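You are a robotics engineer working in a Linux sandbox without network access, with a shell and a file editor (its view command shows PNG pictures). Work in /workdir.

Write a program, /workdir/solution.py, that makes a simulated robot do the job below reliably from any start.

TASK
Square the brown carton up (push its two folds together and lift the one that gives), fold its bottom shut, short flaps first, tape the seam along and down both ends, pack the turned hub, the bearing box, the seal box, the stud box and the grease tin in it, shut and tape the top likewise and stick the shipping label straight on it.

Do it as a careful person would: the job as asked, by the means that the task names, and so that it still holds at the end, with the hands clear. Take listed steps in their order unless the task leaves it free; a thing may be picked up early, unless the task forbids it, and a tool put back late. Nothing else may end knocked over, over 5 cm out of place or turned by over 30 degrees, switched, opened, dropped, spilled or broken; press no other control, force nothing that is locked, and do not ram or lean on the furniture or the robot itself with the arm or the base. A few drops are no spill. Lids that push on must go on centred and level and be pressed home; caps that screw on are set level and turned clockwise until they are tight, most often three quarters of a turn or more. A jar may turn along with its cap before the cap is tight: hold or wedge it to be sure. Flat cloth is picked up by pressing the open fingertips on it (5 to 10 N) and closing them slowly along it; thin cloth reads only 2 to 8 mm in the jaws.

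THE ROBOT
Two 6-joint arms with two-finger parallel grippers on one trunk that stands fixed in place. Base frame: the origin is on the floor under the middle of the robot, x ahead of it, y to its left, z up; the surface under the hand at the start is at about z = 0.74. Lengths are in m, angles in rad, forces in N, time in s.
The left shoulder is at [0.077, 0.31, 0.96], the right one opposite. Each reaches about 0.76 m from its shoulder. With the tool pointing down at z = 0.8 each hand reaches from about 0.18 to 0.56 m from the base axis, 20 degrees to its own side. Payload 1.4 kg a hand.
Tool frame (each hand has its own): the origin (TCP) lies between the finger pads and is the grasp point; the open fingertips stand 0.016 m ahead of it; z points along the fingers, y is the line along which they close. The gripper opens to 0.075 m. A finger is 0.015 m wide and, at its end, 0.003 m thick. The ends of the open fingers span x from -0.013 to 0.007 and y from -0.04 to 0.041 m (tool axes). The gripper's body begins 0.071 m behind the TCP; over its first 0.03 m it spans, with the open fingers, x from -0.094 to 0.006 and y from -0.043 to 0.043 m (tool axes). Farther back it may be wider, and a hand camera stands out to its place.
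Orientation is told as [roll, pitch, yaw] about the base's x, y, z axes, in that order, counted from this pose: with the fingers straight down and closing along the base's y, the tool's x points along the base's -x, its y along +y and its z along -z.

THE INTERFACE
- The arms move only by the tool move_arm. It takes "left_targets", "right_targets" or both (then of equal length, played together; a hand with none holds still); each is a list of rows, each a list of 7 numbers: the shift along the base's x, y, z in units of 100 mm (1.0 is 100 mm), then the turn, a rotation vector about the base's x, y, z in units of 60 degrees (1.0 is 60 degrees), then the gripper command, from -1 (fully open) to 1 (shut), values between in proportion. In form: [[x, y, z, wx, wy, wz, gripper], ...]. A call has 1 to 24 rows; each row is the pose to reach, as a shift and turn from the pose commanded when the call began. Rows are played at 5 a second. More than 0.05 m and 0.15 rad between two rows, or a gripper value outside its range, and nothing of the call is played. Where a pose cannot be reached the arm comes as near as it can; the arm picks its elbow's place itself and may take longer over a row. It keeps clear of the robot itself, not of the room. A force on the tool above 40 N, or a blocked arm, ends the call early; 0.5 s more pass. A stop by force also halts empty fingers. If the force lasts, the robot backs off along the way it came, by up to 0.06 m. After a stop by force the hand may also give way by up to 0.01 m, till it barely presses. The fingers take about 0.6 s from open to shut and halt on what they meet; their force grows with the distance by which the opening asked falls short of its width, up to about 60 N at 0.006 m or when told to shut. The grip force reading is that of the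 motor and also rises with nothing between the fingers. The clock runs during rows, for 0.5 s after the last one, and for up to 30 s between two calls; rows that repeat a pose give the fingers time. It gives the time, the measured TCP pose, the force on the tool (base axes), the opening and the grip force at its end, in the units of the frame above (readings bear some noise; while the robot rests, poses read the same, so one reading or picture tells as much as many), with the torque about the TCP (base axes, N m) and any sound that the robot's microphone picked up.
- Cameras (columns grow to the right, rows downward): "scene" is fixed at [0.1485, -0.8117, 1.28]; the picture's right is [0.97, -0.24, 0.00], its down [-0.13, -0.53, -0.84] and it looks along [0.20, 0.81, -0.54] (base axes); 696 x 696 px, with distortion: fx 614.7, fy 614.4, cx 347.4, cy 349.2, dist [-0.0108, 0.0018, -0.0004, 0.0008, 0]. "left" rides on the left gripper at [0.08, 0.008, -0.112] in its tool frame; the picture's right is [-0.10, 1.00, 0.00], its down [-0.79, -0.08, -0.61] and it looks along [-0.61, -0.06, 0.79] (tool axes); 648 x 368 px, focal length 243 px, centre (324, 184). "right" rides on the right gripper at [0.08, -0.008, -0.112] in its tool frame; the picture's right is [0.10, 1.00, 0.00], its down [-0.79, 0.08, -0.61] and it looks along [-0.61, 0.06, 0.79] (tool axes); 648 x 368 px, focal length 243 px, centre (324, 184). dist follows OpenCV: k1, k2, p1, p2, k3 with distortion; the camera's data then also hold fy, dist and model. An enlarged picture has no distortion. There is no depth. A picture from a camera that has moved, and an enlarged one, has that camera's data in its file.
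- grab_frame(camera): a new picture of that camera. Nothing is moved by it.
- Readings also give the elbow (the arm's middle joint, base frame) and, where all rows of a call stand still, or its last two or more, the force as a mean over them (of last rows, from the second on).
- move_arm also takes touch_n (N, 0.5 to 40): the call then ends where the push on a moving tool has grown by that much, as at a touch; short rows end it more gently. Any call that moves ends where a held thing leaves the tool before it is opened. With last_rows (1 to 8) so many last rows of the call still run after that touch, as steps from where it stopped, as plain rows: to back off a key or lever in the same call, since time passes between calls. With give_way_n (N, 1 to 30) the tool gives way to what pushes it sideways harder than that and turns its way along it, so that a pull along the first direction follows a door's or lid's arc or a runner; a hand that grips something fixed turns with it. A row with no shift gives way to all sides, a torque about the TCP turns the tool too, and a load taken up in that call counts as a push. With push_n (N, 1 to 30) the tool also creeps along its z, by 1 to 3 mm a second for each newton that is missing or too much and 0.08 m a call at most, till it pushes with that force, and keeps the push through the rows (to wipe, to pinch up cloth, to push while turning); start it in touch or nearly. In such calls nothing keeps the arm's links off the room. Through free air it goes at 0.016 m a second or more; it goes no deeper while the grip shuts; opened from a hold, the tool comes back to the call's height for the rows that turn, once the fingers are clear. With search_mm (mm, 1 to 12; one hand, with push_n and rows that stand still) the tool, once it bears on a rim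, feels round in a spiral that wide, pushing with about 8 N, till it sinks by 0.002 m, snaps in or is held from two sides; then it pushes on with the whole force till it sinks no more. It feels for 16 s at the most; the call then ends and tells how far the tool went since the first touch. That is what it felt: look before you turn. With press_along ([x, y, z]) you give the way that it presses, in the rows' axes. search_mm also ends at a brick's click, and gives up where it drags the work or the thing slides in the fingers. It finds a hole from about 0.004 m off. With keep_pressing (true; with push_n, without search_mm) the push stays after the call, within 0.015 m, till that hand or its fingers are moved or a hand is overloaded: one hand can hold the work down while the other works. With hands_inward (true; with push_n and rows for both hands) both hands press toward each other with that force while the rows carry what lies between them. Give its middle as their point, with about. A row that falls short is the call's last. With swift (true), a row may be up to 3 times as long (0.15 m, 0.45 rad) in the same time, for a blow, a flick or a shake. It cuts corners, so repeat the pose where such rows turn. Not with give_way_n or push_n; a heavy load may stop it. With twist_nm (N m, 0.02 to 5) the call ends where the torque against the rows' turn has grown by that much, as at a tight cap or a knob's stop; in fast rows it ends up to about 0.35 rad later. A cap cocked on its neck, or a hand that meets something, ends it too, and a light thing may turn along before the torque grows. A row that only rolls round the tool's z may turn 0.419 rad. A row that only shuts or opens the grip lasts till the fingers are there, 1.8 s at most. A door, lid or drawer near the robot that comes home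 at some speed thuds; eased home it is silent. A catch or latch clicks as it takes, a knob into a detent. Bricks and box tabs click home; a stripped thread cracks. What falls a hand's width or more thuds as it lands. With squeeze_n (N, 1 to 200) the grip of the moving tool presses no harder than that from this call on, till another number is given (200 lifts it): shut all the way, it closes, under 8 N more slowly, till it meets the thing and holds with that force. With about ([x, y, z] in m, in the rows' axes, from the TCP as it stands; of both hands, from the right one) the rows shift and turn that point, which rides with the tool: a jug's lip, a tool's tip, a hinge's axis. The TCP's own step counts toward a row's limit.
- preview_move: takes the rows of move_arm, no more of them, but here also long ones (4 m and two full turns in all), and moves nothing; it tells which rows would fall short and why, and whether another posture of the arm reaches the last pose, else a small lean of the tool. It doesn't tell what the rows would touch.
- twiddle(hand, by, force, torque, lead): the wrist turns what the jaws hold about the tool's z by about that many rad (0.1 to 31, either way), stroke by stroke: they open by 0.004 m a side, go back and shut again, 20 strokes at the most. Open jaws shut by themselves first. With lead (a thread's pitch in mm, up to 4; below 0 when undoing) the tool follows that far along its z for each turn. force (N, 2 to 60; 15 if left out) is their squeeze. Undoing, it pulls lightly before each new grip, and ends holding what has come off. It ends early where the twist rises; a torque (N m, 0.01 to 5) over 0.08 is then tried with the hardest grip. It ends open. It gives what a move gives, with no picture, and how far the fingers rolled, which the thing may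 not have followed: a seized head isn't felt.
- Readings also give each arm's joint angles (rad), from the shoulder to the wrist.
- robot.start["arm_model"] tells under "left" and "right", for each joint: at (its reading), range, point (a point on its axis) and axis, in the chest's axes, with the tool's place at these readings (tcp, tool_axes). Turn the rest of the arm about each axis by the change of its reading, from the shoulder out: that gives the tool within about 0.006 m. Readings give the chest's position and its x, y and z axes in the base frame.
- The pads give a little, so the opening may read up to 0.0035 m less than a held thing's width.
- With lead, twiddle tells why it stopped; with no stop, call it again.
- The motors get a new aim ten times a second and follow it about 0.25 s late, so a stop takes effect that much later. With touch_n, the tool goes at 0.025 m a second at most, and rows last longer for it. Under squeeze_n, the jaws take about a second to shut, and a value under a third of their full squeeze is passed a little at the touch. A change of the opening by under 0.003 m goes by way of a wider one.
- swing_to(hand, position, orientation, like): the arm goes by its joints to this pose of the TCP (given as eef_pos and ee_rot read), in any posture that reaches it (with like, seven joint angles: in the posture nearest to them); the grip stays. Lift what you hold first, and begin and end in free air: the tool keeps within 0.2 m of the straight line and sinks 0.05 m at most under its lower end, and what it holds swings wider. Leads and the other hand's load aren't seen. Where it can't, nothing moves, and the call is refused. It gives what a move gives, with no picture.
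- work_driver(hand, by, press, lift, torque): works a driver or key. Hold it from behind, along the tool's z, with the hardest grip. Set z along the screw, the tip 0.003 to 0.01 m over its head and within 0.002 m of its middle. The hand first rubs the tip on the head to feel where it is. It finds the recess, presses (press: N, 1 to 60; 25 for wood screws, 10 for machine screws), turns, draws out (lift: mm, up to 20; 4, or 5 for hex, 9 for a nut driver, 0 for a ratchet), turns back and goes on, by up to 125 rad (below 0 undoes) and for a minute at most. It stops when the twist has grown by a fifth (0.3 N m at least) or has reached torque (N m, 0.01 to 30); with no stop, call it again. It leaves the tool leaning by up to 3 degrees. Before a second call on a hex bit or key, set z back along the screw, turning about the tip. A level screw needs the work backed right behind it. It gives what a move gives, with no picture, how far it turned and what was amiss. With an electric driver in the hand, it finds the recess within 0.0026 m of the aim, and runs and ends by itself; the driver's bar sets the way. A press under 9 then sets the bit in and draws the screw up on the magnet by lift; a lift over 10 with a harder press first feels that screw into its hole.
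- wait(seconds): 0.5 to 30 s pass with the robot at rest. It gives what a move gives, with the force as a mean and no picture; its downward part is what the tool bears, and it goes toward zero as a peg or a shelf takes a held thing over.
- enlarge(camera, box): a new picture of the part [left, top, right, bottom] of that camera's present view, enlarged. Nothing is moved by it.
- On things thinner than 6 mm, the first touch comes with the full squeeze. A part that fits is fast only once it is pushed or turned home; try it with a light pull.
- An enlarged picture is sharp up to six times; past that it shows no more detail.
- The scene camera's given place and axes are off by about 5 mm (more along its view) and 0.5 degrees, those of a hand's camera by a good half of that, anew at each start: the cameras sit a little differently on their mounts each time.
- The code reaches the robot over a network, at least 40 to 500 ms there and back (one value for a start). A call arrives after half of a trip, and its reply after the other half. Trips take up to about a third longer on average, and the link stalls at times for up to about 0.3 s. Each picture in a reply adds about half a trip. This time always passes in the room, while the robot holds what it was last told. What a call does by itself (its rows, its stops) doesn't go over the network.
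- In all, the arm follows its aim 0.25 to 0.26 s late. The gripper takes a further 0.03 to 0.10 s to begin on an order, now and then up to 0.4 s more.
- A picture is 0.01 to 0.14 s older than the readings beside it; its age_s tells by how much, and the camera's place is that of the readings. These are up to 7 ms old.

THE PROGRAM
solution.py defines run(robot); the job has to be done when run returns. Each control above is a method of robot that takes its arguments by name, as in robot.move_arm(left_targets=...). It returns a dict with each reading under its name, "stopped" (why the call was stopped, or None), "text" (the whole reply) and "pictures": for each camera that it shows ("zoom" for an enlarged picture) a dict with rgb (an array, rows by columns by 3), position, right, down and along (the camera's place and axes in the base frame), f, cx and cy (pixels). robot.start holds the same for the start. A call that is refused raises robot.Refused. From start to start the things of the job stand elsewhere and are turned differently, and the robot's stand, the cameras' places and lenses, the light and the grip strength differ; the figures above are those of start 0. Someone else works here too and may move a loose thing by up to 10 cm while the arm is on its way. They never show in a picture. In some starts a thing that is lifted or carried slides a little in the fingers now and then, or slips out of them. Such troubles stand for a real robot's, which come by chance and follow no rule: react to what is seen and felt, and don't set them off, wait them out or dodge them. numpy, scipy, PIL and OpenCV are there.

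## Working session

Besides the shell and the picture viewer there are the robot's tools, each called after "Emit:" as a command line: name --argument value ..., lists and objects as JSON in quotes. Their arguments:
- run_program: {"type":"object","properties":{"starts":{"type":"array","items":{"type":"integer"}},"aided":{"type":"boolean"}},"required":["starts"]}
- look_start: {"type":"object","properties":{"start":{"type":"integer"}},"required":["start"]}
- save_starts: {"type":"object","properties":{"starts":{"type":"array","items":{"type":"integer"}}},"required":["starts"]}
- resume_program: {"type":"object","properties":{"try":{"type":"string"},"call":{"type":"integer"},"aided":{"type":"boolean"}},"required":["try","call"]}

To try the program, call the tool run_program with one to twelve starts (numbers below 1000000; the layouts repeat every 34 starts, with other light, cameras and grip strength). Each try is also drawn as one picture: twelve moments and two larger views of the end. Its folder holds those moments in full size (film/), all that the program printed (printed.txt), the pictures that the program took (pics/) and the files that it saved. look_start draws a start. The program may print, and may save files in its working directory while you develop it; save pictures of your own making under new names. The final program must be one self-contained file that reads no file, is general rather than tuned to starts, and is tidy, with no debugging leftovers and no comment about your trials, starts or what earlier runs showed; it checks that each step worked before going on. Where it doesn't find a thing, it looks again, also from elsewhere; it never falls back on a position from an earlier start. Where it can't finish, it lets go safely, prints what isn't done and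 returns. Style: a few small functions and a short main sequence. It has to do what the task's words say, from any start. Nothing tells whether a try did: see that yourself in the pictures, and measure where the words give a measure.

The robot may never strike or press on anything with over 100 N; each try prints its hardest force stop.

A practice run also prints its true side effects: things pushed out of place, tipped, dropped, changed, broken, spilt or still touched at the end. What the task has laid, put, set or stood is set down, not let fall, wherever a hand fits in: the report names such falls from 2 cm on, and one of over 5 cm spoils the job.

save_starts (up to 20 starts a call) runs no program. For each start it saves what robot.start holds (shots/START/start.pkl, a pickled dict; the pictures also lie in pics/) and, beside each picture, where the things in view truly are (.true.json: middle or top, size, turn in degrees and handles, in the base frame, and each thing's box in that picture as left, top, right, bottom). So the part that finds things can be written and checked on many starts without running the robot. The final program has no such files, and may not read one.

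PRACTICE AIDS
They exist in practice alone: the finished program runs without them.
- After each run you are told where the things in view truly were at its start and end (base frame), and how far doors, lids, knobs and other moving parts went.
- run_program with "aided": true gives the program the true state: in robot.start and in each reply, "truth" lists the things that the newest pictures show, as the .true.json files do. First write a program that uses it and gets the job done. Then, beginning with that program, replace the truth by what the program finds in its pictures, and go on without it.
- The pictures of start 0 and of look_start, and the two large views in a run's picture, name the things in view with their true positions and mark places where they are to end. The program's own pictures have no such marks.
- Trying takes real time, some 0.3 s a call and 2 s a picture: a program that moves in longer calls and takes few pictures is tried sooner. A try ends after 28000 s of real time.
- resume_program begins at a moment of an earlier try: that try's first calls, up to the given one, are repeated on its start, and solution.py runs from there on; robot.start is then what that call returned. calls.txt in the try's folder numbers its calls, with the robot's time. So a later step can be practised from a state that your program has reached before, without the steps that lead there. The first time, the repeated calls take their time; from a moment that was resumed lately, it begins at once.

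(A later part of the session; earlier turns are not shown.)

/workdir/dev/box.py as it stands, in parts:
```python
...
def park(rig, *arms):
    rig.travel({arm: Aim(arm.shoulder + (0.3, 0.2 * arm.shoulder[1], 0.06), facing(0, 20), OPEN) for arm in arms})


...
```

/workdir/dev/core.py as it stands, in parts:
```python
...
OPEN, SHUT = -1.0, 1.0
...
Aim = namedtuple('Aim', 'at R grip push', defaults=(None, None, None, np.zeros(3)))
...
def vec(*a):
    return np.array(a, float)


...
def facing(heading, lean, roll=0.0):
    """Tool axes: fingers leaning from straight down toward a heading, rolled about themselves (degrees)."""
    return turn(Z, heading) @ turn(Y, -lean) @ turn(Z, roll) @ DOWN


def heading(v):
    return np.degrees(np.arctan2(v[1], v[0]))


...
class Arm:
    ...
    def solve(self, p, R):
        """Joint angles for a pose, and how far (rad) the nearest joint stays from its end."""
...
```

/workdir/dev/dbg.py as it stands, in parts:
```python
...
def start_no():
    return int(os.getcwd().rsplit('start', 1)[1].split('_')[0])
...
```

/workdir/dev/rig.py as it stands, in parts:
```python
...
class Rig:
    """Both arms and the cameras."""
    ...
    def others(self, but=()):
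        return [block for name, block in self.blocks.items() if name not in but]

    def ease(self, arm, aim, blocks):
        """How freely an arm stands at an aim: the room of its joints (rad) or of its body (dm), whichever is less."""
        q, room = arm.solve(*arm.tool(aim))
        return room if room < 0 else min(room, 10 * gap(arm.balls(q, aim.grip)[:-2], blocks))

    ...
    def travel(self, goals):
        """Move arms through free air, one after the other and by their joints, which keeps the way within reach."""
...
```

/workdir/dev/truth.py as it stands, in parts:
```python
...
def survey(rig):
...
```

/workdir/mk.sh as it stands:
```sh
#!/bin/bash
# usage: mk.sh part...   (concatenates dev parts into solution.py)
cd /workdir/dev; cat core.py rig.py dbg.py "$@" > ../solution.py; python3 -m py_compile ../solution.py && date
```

View /workdir/tmp/m1.png

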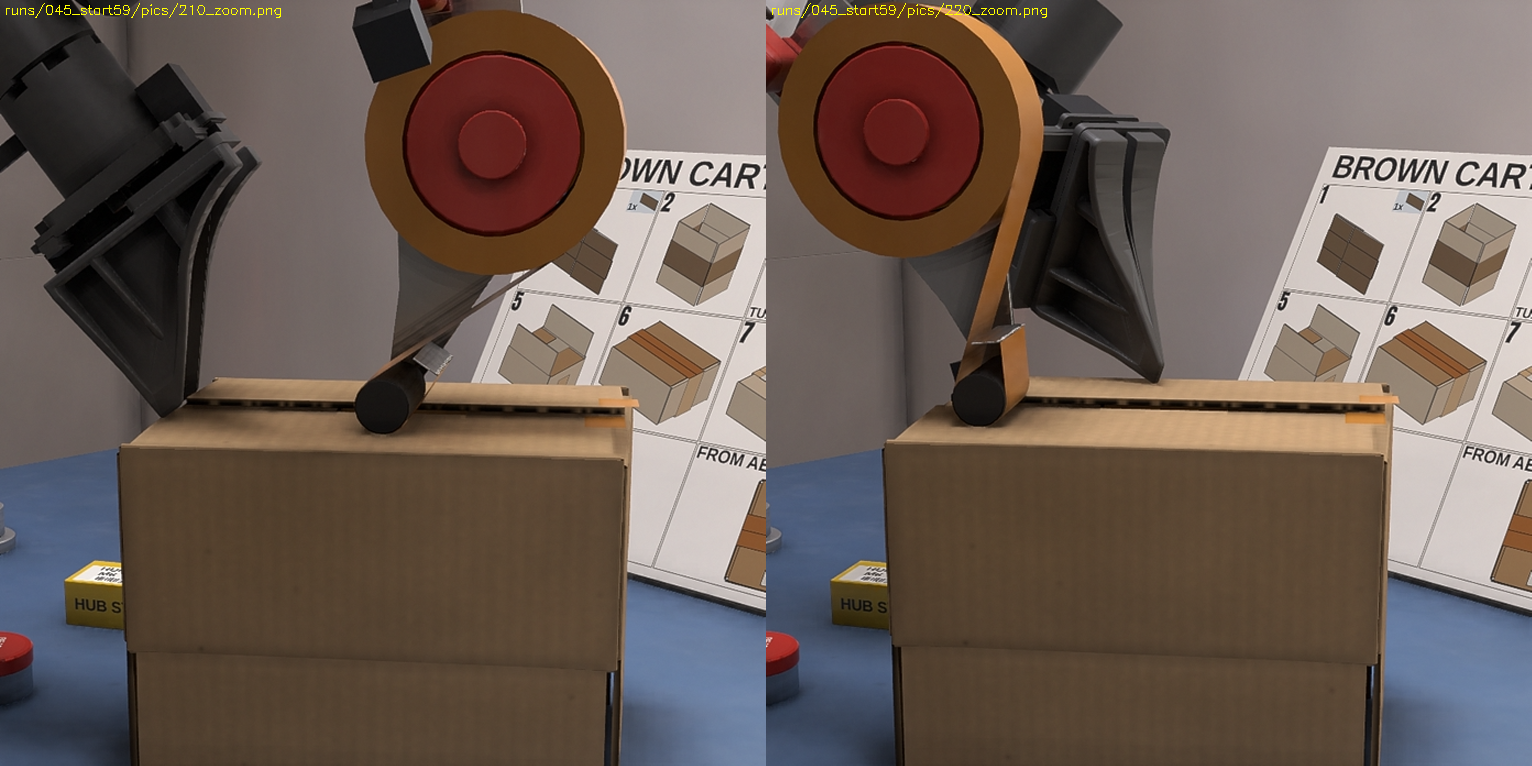

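```bash
cd /workdir
cat > dev/e_cal.py <<'E'

def run(robot):
    rig=Rig(robot); L,R=rig.arms; survey(rig); rng=np.random.default_rng(start_no()); out=[]
    for arm in (L,R):
        park(rig,*rig.arms) if arm is L else rig.travel({L:Aim(vec(.3,.5,1.05),facing(20,20),OPEN)})
        if arm is L: rig.travel({R:Aim(vec(.25,-.6,1.05),facing(-40,20),OPEN)})
        n=0
        while n<22:
            p=vec(rng.uniform(.3,.55),rng.uniform(-.25,.3) if arm is L else rng.uniform(-.45,.05),rng.uniform(.84,1.0))
            h=heading(p-arm.shoulder)+rng.uniform(-45,45); f=facing(h,rng.uniform(0,55),rng.choice([0,0,0,-45,45,-90,90]))
            aim=Aim(p,f,OPEN)
            if rig.ease(arm,aim,rig.others())<.2: continue
            cam=p+f@vec(.08,0,-.128); d=f@vec(-.45,0,.9)
            if d[2]>-.45: continue
            hit=cam+d*(.74-cam[2])/d[2]
            if np.linalg.norm(hit[:2]-(rig.edge+.15,-.0))>.27: continue
            rig.travel({arm:aim}); r=robot.grab_frame(camera=arm.name); pic=r['pictures'][arm.name]
            out.append((arm.name,arm.q.copy(),arm.p,arm.R,arm.force,rig.reply[arm.name+'_moment'],pic,r['truth'],arm.solve(*arm.sent)[0])); n+=1
    pickle.dump((out,robot.start),open('cal.pkl','wb'))
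E
./mk.sh truth.py box.py tape.py e_cal.py; python3 -c "
import json; d=json.load(open('shots/25/pics/000_left.true.json')); print({k:v for k,v in d.items() if k!='things'}); print(d['things'][0]); print(d['things'][-1])"
```

```text
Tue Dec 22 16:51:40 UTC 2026
{'time_s': 0.0}
{'name': 'brown carton', 'centre': [0.458, -0.148, 0.742], 'size': [0.21, 0.091, 0.004], 'yaw': -90.0, 'tilt': 0, 'foot_top_z': [0.74, 0.743], 'box': [0, 176, 11, 187]}
{'name': 'brown carton right wall', 'centre': [0.459, -0.328, 0.744], 'moves': 'turns', 'axis': [-1.0, -0.01, 0.0], 'pivot': [0.458, -0.253, 0.743], 'now': 2.0, 'shut_open': [90.0, 0.0]}
```

Emit:
run_program --starts '[59,93,7]' --aided true

```text
start 59: the program ran to its end; ended at 171 s after 94 calls; force stops 0; side effects: none; picture: runs/046_start59/film.png
truly, at the start (base frame, m): brown carton middle [0.458, -0.148, 0.742], turned -90.0 degrees; turned hub middle [0.463, 0.252, 0.755], turned 162.0 degrees; brown carton inside top [0.418, -0.148, 0.818], turned -90.0 degrees; bearing box middle [0.614, 0.219, 0.75], turned 138.0 degrees; seal box middle [0.363, 0.161, 0.751], turned 166.0 degrees; stud box middle [0.463, 0.052, 0.754], turned -57.0 degrees; grease tin middle [0.339, 0.003, 0.753], turned -130.0 degrees; shipping label middle [0.604, 0.104, 0.815], turned -95.0 degrees; brown carton back bottom flap middle [0.375, -0.299, 0.751], turned to 0.0 degrees (shut 90.0, open 0.0); brown carton front bottom flap middle [0.374, -0.149, 0.742], turned to 0.0 degrees (shut 90.0, open 0.0); brown carton left bottom flap middle [0.377, -0.118, 0.748], turned to 0.0 degrees (shut 90.0, open 0.0); brown carton back wall middle [0.459, -0.298, 0.751], turned to 178.0 degrees (shut 90.0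, open 0.0); brown carton right bottom flap middle [0.379, -0.329, 0.744], turned to -0.0 degrees (shut 90.0, open 0.0); brown carton left wall middle [0.457, -0.118, 0.748], turned to 2.0 degrees (shut 90.0, open 0.0); brown carton right wall middle [0.459, -0.328, 0.744], turned to 2.0 degrees (shut 90.0, open 0.0); brown carton back top flap middle [0.542, -0.297, 0.751], turned to 0.0 degrees (shut 90.0, open 0.0)
truly, at the end (base frame, m): brown carton middle [0.458, -0.148, 0.742], turned -90.0 degrees; turned hub middle [0.463, 0.252, 0.755], turned 162.0 degrees; brown carton inside top [0.418, -0.148, 0.818], turned -90.0 degrees; bearing box middle [0.614, 0.219, 0.75], turned 138.0 degrees; seal box middle [0.363, 0.161, 0.751], turned 166.0 degrees; stud box middle [0.463, 0.052, 0.754], turned -57.0 degrees; grease tin middle [0.339, 0.003, 0.753], turned -130.0 degrees; shipping label middle [0.604, 0.104, 0.815], turned -95.0 degrees; brown carton left wall middle [0.457, -0.118, 0.748], turned to 2.0 degrees (shut 90.0, open 0.0); brown carton left top flap middle [0.537, -0.117, 0.748], turned to 0.0 degrees (shut 90.0, open 0.0); brown carton front top flap middle [0.541, -0.147, 0.742], turned to 0.0 degrees (shut 90.0, open 0.0); brown carton left bottom flap middle [0.377, -0.118, 0.748], turned to 0.0 degrees (shut 90.0, open 0.0); brown carton front bottom flap middle [0.374, -0.149, 0.742], turned to 0.0 degrees (shut 90.0, open 0.0); label feeder middle [0.636, 0.102, 0.777], turned -95.0 degrees; brown carton back wall middle [0.459, -0.298, 0.751], turned to 178.0 degrees (shut 90.0, open 0.0); brown carton back top flap middle [0.542, -0.297, 0.751], turned to 0.0 degrees (shut 90.0, open 0.0)
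truly, parts that move: brown carton back bottom flap turns from 90 (shut) to 0 (open) degrees: 0 at the start, 0 to 0 on the way, 0 at the end; brown carton front bottom flap turns from 90 (shut) to 0 (open) degrees: 0 at the start, 0 to 0 on the way, 0 at the end; brown carton left bottom flap turns from 90 (shut) to 0 (open) degrees: 0 at the start, 0 to 0 on the way, 0 at the end; brown carton back wall turns from 90 (shut) to 0 (open) degrees: 178 at the start, 178 to 178 on the way, 178 at the end; brown carton right bottom flap turns from 90 (shut) to 0 (open) degrees: -0 at the start, -0 to -0 on the way, -0 at the end; brown carton left wall turns from 90 (shut) to 0 (open) degrees: 2 at the start, 2 to 2 on the way, 2 at the end; brown carton right wall turns from 90 (shut) to 0 (open) degrees: 2 at the start, 2 to 2 on the way, 2 at the end; brown carton back top flap turns from 90 (shut) to 0 (open) degrees: 0 at the start, 0 to 0 on the way, 0 at the end

start 93: the program ran to its end; ended at 162 s after 96 calls; force stops 0; side effects: none; picture: runs/046_start93/film.png
truly, at the start (base frame, m): brown carton middle [0.458, -0.148, 0.742], turned -90.0 degrees; turned hub middle [0.463, 0.252, 0.755], turned 162.0 degrees; brown carton inside top [0.418, -0.148, 0.818], turned -90.0 degrees; bearing box middle [0.614, 0.219, 0.75], turned 138.0 degrees; seal box middle [0.363, 0.161, 0.751], turned 166.0 degrees; stud box middle [0.463, 0.052, 0.754], turned -57.0 degrees; grease tin middle [0.339, 0.003, 0.753], turned -130.0 degrees; shipping label middle [0.604, 0.104, 0.815], turned -95.0 degrees; brown carton left bottom flap middle [0.377, -0.118, 0.748], turned to 0.0 degrees (shut 90.0, open 0.0); brown carton front bottom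 flap middle [0.374, -0.149, 0.742], turned to 0.0 degrees (shut 90.0, open 0.0); brown carton left wall middle [0.457, -0.118, 0.748], turned to 2.0 degrees (shut 90.0, open 0.0); brown carton back bottom flap middle [0.375, -0.299, 0.751], turned to 0.0 degrees (shut 90.0, open 0.0); brown carton back wall middle [0.459, -0.298, 0.751], turned to 178.0 degrees (shut 90.0, open 0.0); brown carton right bottom flap middle [0.379, -0.329, 0.744], turned to -0.0 degrees (shut 90.0, open 0.0); brown carton right wall middle [0.459, -0.328, 0.744], turned to 2.0 degrees (shut 90.0, open 0.0); brown carton left top flap middle [0.537, -0.117, 0.748], turned to 0.0 degrees (shut 90.0, open 0.0)
truly, at the end (base frame, m): brown carton middle [0.458, -0.148, 0.742], turned -90.0 degrees; turned hub middle [0.463, 0.252, 0.755], turned 162.0 degrees; brown carton inside top [0.418, -0.148, 0.818], turned -90.0 degrees; bearing box middle [0.614, 0.219, 0.75], turned 138.0 degrees; seal box middle [0.363, 0.161, 0.751], turned 166.0 degrees; stud box middle [0.463, 0.052, 0.754], turned -57.0 degrees; grease tin middle [0.339, 0.003, 0.753], turned -130.0 degrees; shipping label middle [0.604, 0.104, 0.815], turned -95.0 degrees; brown carton left wall middle [0.457, -0.118, 0.748], turned to 2.0 degrees (shut 90.0, open 0.0); label feeder middle [0.636, 0.102, 0.777], turned -95.0 degrees; brown carton left top flap middle [0.537, -0.117, 0.748], turned to 0.0 degrees (shut 90.0, open 0.0); brown carton left bottom flap middle [0.377, -0.118, 0.748], turned to 0.0 degrees (shut 90.0, open 0.0); brown carton front top flap middle [0.541, -0.147, 0.742], turned to 0.0 degrees (shut 90.0, open 0.0); brown carton front bottom flap middle [0.374, -0.149, 0.742], turned to 0.0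 degrees (shut 90.0, open 0.0); brown carton back wall middle [0.459, -0.298, 0.751], turned to 178.0 degrees (shut 90.0, open 0.0); brown carton back top flap middle [0.542, -0.297, 0.751], turned to 0.0 degrees (shut 90.0, open 0.0)
truly, parts that move: brown carton left bottom flap turns from 90 (shut) to 0 (open) degrees: 0 at the start, 0 to 0 on the way, 0 at the end; brown carton front bottom flap turns from 90 (shut) to 0 (open) degrees: 0 at the start, 0 to 0 on the way, 0 at the end; brown carton left wall turns from 90 (shut) to 0 (open) degrees: 2 at the start, 2 to 2 on the way, 2 at the end; brown carton back bottom flap turns from 90 (shut) to 0 (open) degrees: 0 at the start, 0 to 0 on the way, 0 at the end; brown carton back wall turns from 90 (shut) to 0 (open) degrees: 178 at the start, 178 to 178 on the way, 178 at the end; brown carton right bottom flap turns from 90 (shut) to 0 (open) degrees: -0 at the start, -0 to -0 on the way, -0 at the end; brown carton right wall turns from 90 (shut) to 0 (open) degrees: 2 at the start, 2 to 2 on the way, 2 at the end; brown carton left top flap turns from 90 (shut) to 0 (open) degrees: 0 at the start, 0 to 0 on the way, 0 at the end

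start 7: the program ran to its end; ended at 139 s after 92 calls; force stops 0; side effects: none; picture: runs/046_start7/film.png
truly, at the start (base frame, m): brown carton middle [0.45, -0.125, 0.742], turned -90.0 degrees; turned hub middle [0.49, 0.199, 0.755], turned 74.0 degrees; brown carton inside top [0.41, -0.125, 0.818], turned -90.0 degrees; bearing box middle [0.346, 0.024, 0.75], turned 169.0 degrees; seal box middle [0.321, 0.172, 0.751], turned 34.0 degrees; stud box middle [0.478, 0.04, 0.754], turned -144.0 degrees; grease tin middle [0.338, 0.253, 0.753], turned -25.0 degrees; shipping label middle [0.568, 0.11, 0.815], turned -90.0 degrees; brown carton left bottom flap middle [0.37, -0.095, 0.748], turned to 0.0 degrees (shut 90.0, open 0.0); brown carton front bottom flap middle [0.366, -0.125, 0.742], turned to 0.0 degrees (shut 90.0, open 0.0); brown carton left wall middle [0.45, -0.095, 0.748], turned to 2.0 degrees (shut 90.0, open 0.0); brown carton back bottom flap middle [0.366, -0.275, 0.751], turned to 0.0 degrees (shut 90.0, open 0.0); brown carton right bottom flap middle [0.37, -0.305, 0.744], turned to -0.0 degrees (shut 90.0, open 0.0); brown carton back wall middle [0.45, -0.275, 0.751], turned to 178.0 degrees (shut 90.0, open 0.0); brown carton left top flap middle [0.53, -0.095, 0.748], turned to 0.0 degrees (shut 90.0, open 0.0); brown carton front top flap middle [0.534, -0.125, 0.742], turned to 0.0 degrees (shut 90.0, open 0.0)
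truly, at the end (base frame, m): brown carton middle [0.45, -0.125, 0.742], turned -90.0 degrees; turned hub middle [0.49, 0.199, 0.755], turned 74.0 degrees; brown carton inside top [0.41, -0.125, 0.818], turned -90.0 degrees; bearing box middle [0.346, 0.024, 0.75], turned 169.0 degrees; seal box middle [0.321, 0.172, 0.751], turned 34.0 degrees; stud box middle [0.478, 0.04, 0.754], turned -144.0 degrees; grease tin middle [0.338, 0.253, 0.753], turned -25.0 degrees; shipping label middle [0.568, 0.11, 0.815], turned -90.0 degrees; label feeder middle [0.601, 0.11, 0.777], turned -90.0 degrees; brown carton left top flap middle [0.53, -0.095, 0.748], turned to 0.0 degrees (shut 90.0, open 0.0); brown carton left wall middle [0.45, -0.095, 0.748], turned to 2.0 degrees (shut 90.0, open 0.0); brown carton front top flap middle [0.534, -0.125, 0.742], turned to 0.0 degrees (shut 90.0, open 0.0); brown carton left bottom flap middle [0.37, -0.095, 0.748], turned to 0.0 degrees (shut 90.0, open 0.0); brown carton front bottom flap middle [0.366, -0.125, 0.742], turned to 0.0 degrees (shut 90.0, open 0.0); brown carton back top flap middle [0.534, -0.275, 0.751], turned to 0.0 degrees (shut 90.0, open 0.0); brown carton back wall middle [0.45, -0.275, 0.751], turned to 178.0 degrees (shut 90.0, open 0.0)
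truly, parts that move: brown carton left bottom flap turns from 90 (shut) to 0 (open) degrees: 0 at the start, 0 to 0 on the way, 0 at the end; brown carton front bottom flap turns from 90 (shut) to 0 (open) degrees: 0 at the start, 0 to 0 on the way, 0 at the end; brown carton left wall turns from 90 (shut) to 0 (open) degrees: 2 at the start, 2 to 2 on the way, 2 at the end; brown carton back bottom flap turns from 90 (shut) to 0 (open) degrees: 0 at the start, 0 to 0 on the way, 0 at the end; brown carton right bottom flap turns from 90 (shut) to 0 (open) degrees: -0 at the start, -0 to -0 on the way, -0 at the end; brown carton back wall turns from 90 (shut) to 0 (open) degrees: 178 at the start, 178 to 178 on the way, 178 at the end; brown carton left top flap turns from 90 (shut) to 0 (open) degrees: 0 at the start, 0 to 0 on the way, 0 at the end; brown carton front top flap turns from 90 (shut) to 0 (open) degrees: 0 at the start, 0 to 0 on the way, 0 at the end
```

```bash
cd /workdir && ls && wc -l dev/*.py && cat dev/core.py
```

```text
__pycache__
dev
last.sh
mk.sh
pics
runs
shots
solution.py
start0
sum.sh
tmp
  238 dev/box.py
  229 dev/core.py
   54 dev/dbg.py
   35 dev/e.py
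   19 dev/e_cal.py
   37 dev/e_long.py
   24 dev/e_short.py
    6 dev/e_sq.py
    8 dev/exp1.py
   19 dev/ik.py
  186 dev/rig.py
   74 dev/st.py
  135 dev/tape.py
   50 dev/truth.py
   18 dev/util.py
 1132 total
from collections import namedtuple

import numpy as np
import cv2
from scipy.sparse.csgraph import shortest_path
from scipy.spatial.transform import Rotation as Rot

TABLE = 0.74
DOWN = np.diag([-1.0, 1.0, -1.0])
X, Y, Z = np.eye(3)
OPEN, SHUT = -1.0, 1.0
FINGERTIP = 0.016 * Z
Aim = namedtuple('Aim', 'at R grip push', defaults=(None, None, None, np.zeros(3)))
Block = namedtuple('Block', 'at R half')
STIFFNESS = np.array([80.0, 80.0, 80.0, 10.0, 10.0, 10.0])


def vec(*a):
    return np.array(a, float)


def unit(v):
    return np.asarray(v, float) / np.linalg.norm(v)


def turn(axis, degrees):
    return Rot.from_rotvec(unit(axis) * np.radians(degrees)).as_matrix()


def rotvec(matrix):
    return Rot.from_matrix(matrix).as_rotvec()


def facing(heading, lean, roll=0.0):
    """Tool axes: fingers leaning from straight down toward a heading, rolled about themselves (degrees)."""
    return turn(Z, heading) @ turn(Y, -lean) @ turn(Z, roll) @ DOWN


def heading(v):
    return np.degrees(np.arctan2(v[1], v[0]))


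def sincos(degrees):
    return np.sin(np.radians(degrees)), np.cos(np.radians(degrees))


def gap(balls, blocks):
    """The least distance between balls (x, y, z, radius) and blocks."""
    at, R, half = map(np.array, zip(*blocks))
    beyond = np.abs((balls[:, :3] - at[:, None]) @ R) - half[:, None]
    return float((np.linalg.norm(np.maximum(beyond, 0), axis=2) - balls[:, 3]).min())


class Spot:
    """A place on the table with a heading: u runs along it (a), v to its left (n), z up."""

    def __init__(self, at, degrees):
        self.at, self.heading, self.R = vec(at[0], at[1], TABLE), float(degrees), turn(Z, degrees)
        self.a, self.n = self.R[:, 0], self.R[:, 1]

    def __call__(self, u=0.0, v=0.0, z=0.0):
        return self.at + self.R @ (u, v, z)

    def block(self, size, u=0.0, v=0.0):
        return Block(self(u, v, size[2] / 2), self.R, vec(*size) / 2)

    def toward(self, other, share):
        return Spot(self.at + share * (other.at - self.at), self.heading + share * (other.heading - self.heading))


def jaws(width):
    """Gripper command for an opening in metres."""
    return float(np.clip(1 - 2 * width / 0.075, -1, 1))


def hand_balls(width):
    """Balls that fill a hand, in its own axes; the last two are the fingertips."""
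    body = [(-0.044, 0, -0.167, 0.038), (-0.044, 0, -0.125, 0.034), (0.08, 0, -0.112, 0.019), (0.035, 0, -0.112, 0.012)]
    body += [(x, y, -0.086, 0.02) for x in (-0.077, -0.044, -0.011) for y in (-0.026, 0.026)]
    fingers = ((-0.055, -0.055, 0.016), (-0.012, -0.05, 0.016), (-0.03, -0.03, 0.012), (-0.006, -0.02, 0.011),
               (-0.003, 0.008, 0.008))
    return np.array(body + [(x, side * max(width / 2 - r / 2, 0.003), z, r) for x, z, r in fingers for side in (1, -1)])


class Arm:
    """One arm: its readings, the pose last commanded and its kinematics."""

    def __init__(self, name, start):
        self.name = name
        model = start['arm_model'][name]
        real = [0, 1, 3, 4, 5, 6]
        chest, axes = vec(*start['chest position']), np.array(start['chest axes']).T
        self.zero = np.array(model['at'])[real]
        self.limits = np.array(model['range'])[real]
        self.points = np.array(model['point'])[real] @ axes.T + chest
        self.axes = np.array([unit(a) for a in np.array(model['axis'])[real] @ axes.T])
        self.home = (axes @ model['tcp'] + chest,
                     Rot.from_matrix(axes @ np.array(model['tool_axes']).T).as_matrix())
        self.shoulder = vec(*self.points[0, :2], self.points[1, 2])
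        self.read(start)
        self.tip, self.load, self.held, self.trim = FINGERTIP, None, np.zeros((0, 4)), np.zeros(6)
        self.reset(jaws(self.width))

    def read(self, reply):
        get = lambda key: np.array(reply[self.name + '_' + key], float)
        self.p = get('eef_pos')
        self.R = Rot.from_euler('xyz', get('ee_rot')).as_matrix() @ DOWN
        self.force, self.width = get('force'), float(get('width'))
        self.q = get('joint angles')[[0, 1, 3, 4, 5, 6]]

    def chain(self, q):
        """Tool pose, and each joint's point and axis, at these joint angles."""
        R, t, points, axes = np.eye(3), np.zeros(3), [], []
        for point, axis, angle in zip(self.points, self.axes, q - self.zero):
            points.append(R @ point + t)
            axes.append(R @ axis)
            step = cv2.Rodrigues(axis * angle)[0]
            t = t + R @ (point - step @ point)
            R = R @ step
        return R @ self.home[0] + t, R @ self.home[1], np.array(points), np.array(axes)

    def solve(self, p, R):
        """Joint angles for a pose, and how far (rad) the nearest joint stays from its end."""
        x, z = R[:, 0], R[:, 2]
        wrist = p - 0.1665 * z - 0.0437 * x - self.shoulder
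        swing = np.arctan2(wrist[1], wrist[0])
        out = vec(np.cos(swing), np.sin(swing), 0)
        pitch = np.arctan2(-z[2], z @ out)
        far, high = wrist @ out - 0.0738 * np.cos(pitch) - 0.02, wrist[2] + 0.0738 * np.sin(pitch)
        stretch = (far ** 2 + high ** 2 - 0.264 ** 2 - 0.2522 ** 2) / (2 * 0.264 * 0.2522)
        bend = np.arccos(np.clip(stretch, -1, 1))
        upper = np.arctan2(high, far) + np.arctan2(0.2522 * np.sin(bend), 0.264 + 0.2522 * np.cos(bend))
        side = np.sin(pitch) * out + np.cos(pitch) * Z
        mirror = np.sign(self.axes[0, 2])
        q = vec(mirror * swing, np.pi / 2 - upper, bend + 0.2402, pitch + upper - bend - 0.2402,
                np.pi / 2 - mirror * np.arcsin(np.clip(z @ np.cross(Z, out), -1, 1)),
                mirror * np.arctan2(np.cross(x, side) @ z, -side @ x))
        room = min((q - self.limits[:, 0]).min(), (self.limits[:, 1] - q).min(), bend - 0.15)
        return q, float(room if stretch < 1 else 1 - stretch - 0.15)

    def balls(self, q, grip):
        """Balls that fill the arm and what it holds; the last two are the fingertips."""
        p, R, points, _ = self.chain(q)
        links = np.vstack([np.linspace(points[2], points[3], 5), np.linspace(points[3], points[4], 3)[1:]])
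        hand = np.vstack([self.held, hand_balls(0.0375 * (1 - grip))])
        return np.vstack([np.c_[links, np.full(len(links), 0.04)], np.c_[p + hand[:, :3] @ R.T, hand[:, 3]]])

    def reachable(self, aim):
        """The aim with the tool turned as little as it takes to bring it within reach."""
        R = aim.R
        for _ in range(40):
            p = aim.at - R @ self.tip
            q, room = self.solve(p, R)
            if room >= 0.03:
                break
            if q[2] < 0.43:
                R = turn(np.cross(R[:, 2], aim.at - self.shoulder), 2) @ R
            else:
                R = self.chain(np.clip(q, *(self.limits + vec(0.035, -0.035)).T))[1]
        return aim._replace(R=R)

    def bearing(self, p, R, loads):
        """The pose to command so that the soft joints stand at (p, R) while they exert (force, point) loads."""
        q = np.clip(self.solve(p, R)[0], *self.limits.T)
        here, faced, points, axes = self.chain(q)
        torque = sum(np.cross(axes, at - points) @ force for force, at in loads)
        there, turned = self.chain(np.clip(q + torque / STIFFNESS, *self.limits.T))[:2]
        return p + there - here, turned @ faced.T @ R

    def tool(self, aim):
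        """The tool's pose for an aim of the working tip."""
        return aim.at - aim.R @ self.tip, aim.R

    def command(self, aim):
        """The pose to command for an aim, allowing for the load, the push and the known offset."""
        (p, R), loads = self.tool(aim), []
        if self.load:
            loads.append((self.load[0] * Z, p + R @ self.load[1]))
        if aim.push.any():
            loads.append((aim.push, aim.at))
        if loads:
            p, R = self.bearing(p, R, loads)
        return p + self.trim[:3], Rot.from_rotvec(self.trim[3:]).as_matrix() @ R

    def work_with(self, tip, load=None, held=()):
        """From now on aims place this point of the tool; load is a weight and where it hangs, held its balls."""
        self.aim = self.aim._replace(at=self.aim.at + self.aim.R @ (tip - self.tip))
        self.tip, self.load, self.held = tip, load, np.reshape(held, (-1, 4))

    def reset(self, grip):
        self.aim, self.sent = Aim(self.at, self.R, grip), (self.p, self.R)

    @property
    def at(self):
        return self.p + self.R @ self.tip


class Camera:
    """A picture with the place of the camera that took it."""

    def __init__(self, picture):
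        self.rgb = np.asarray(picture['rgb'])
        self.at = np.array(picture['position'], float)
        axes = np.array([picture[k] for k in ('right', 'down', 'along')], float).T
        self.R = Rot.from_matrix(axes).as_matrix()
        self.K = np.array([[picture['f'], 0, picture['cx']],
                           [0, picture.get('fy', picture['f']), picture['cy']], [0, 0, 1.0]])
        self.dist = np.array(picture.get('dist', np.zeros(5)), float)

    def project(self, points):
        points = np.asarray(points, float)
        c = (points.reshape(-1, 3) - self.at) @ self.R
        x, y = (c[:, :2] / np.maximum(c[:, 2:], 1e-4)).T
        k1, k2, p1, p2, k3 = self.dist
        r2 = np.minimum(x * x + y * y, 4.0)
        gain = 1 + r2 * (k1 + r2 * (k2 + r2 * k3))
        u = x * gain + 2 * p1 * x * y + p2 * (r2 + 2 * x * x)
        v = y * gain + p1 * (r2 + 2 * y * y) + 2 * p2 * x * y
        uv = np.c_[u, v] * np.diag(self.K)[:2] + self.K[:2, 2] - 0.5
        return uv.reshape(points.shape[:-1] + (2,))

    def rays(self, pixels):
        pixels = np.asarray(pixels, float).reshape(-1, 1, 2) + 0.5
        flat = cv2.undistortPoints(pixels, self.K, self.dist).reshape(-1, 2)
        return np.c_[flat, np.ones(len(flat))] @ self.R.T

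    def on_plane(self, pixels, z):
        rays = self.rays(pixels)
        return self.at + rays * ((z - self.at[2]) / rays[:, 2])[:, None]
```

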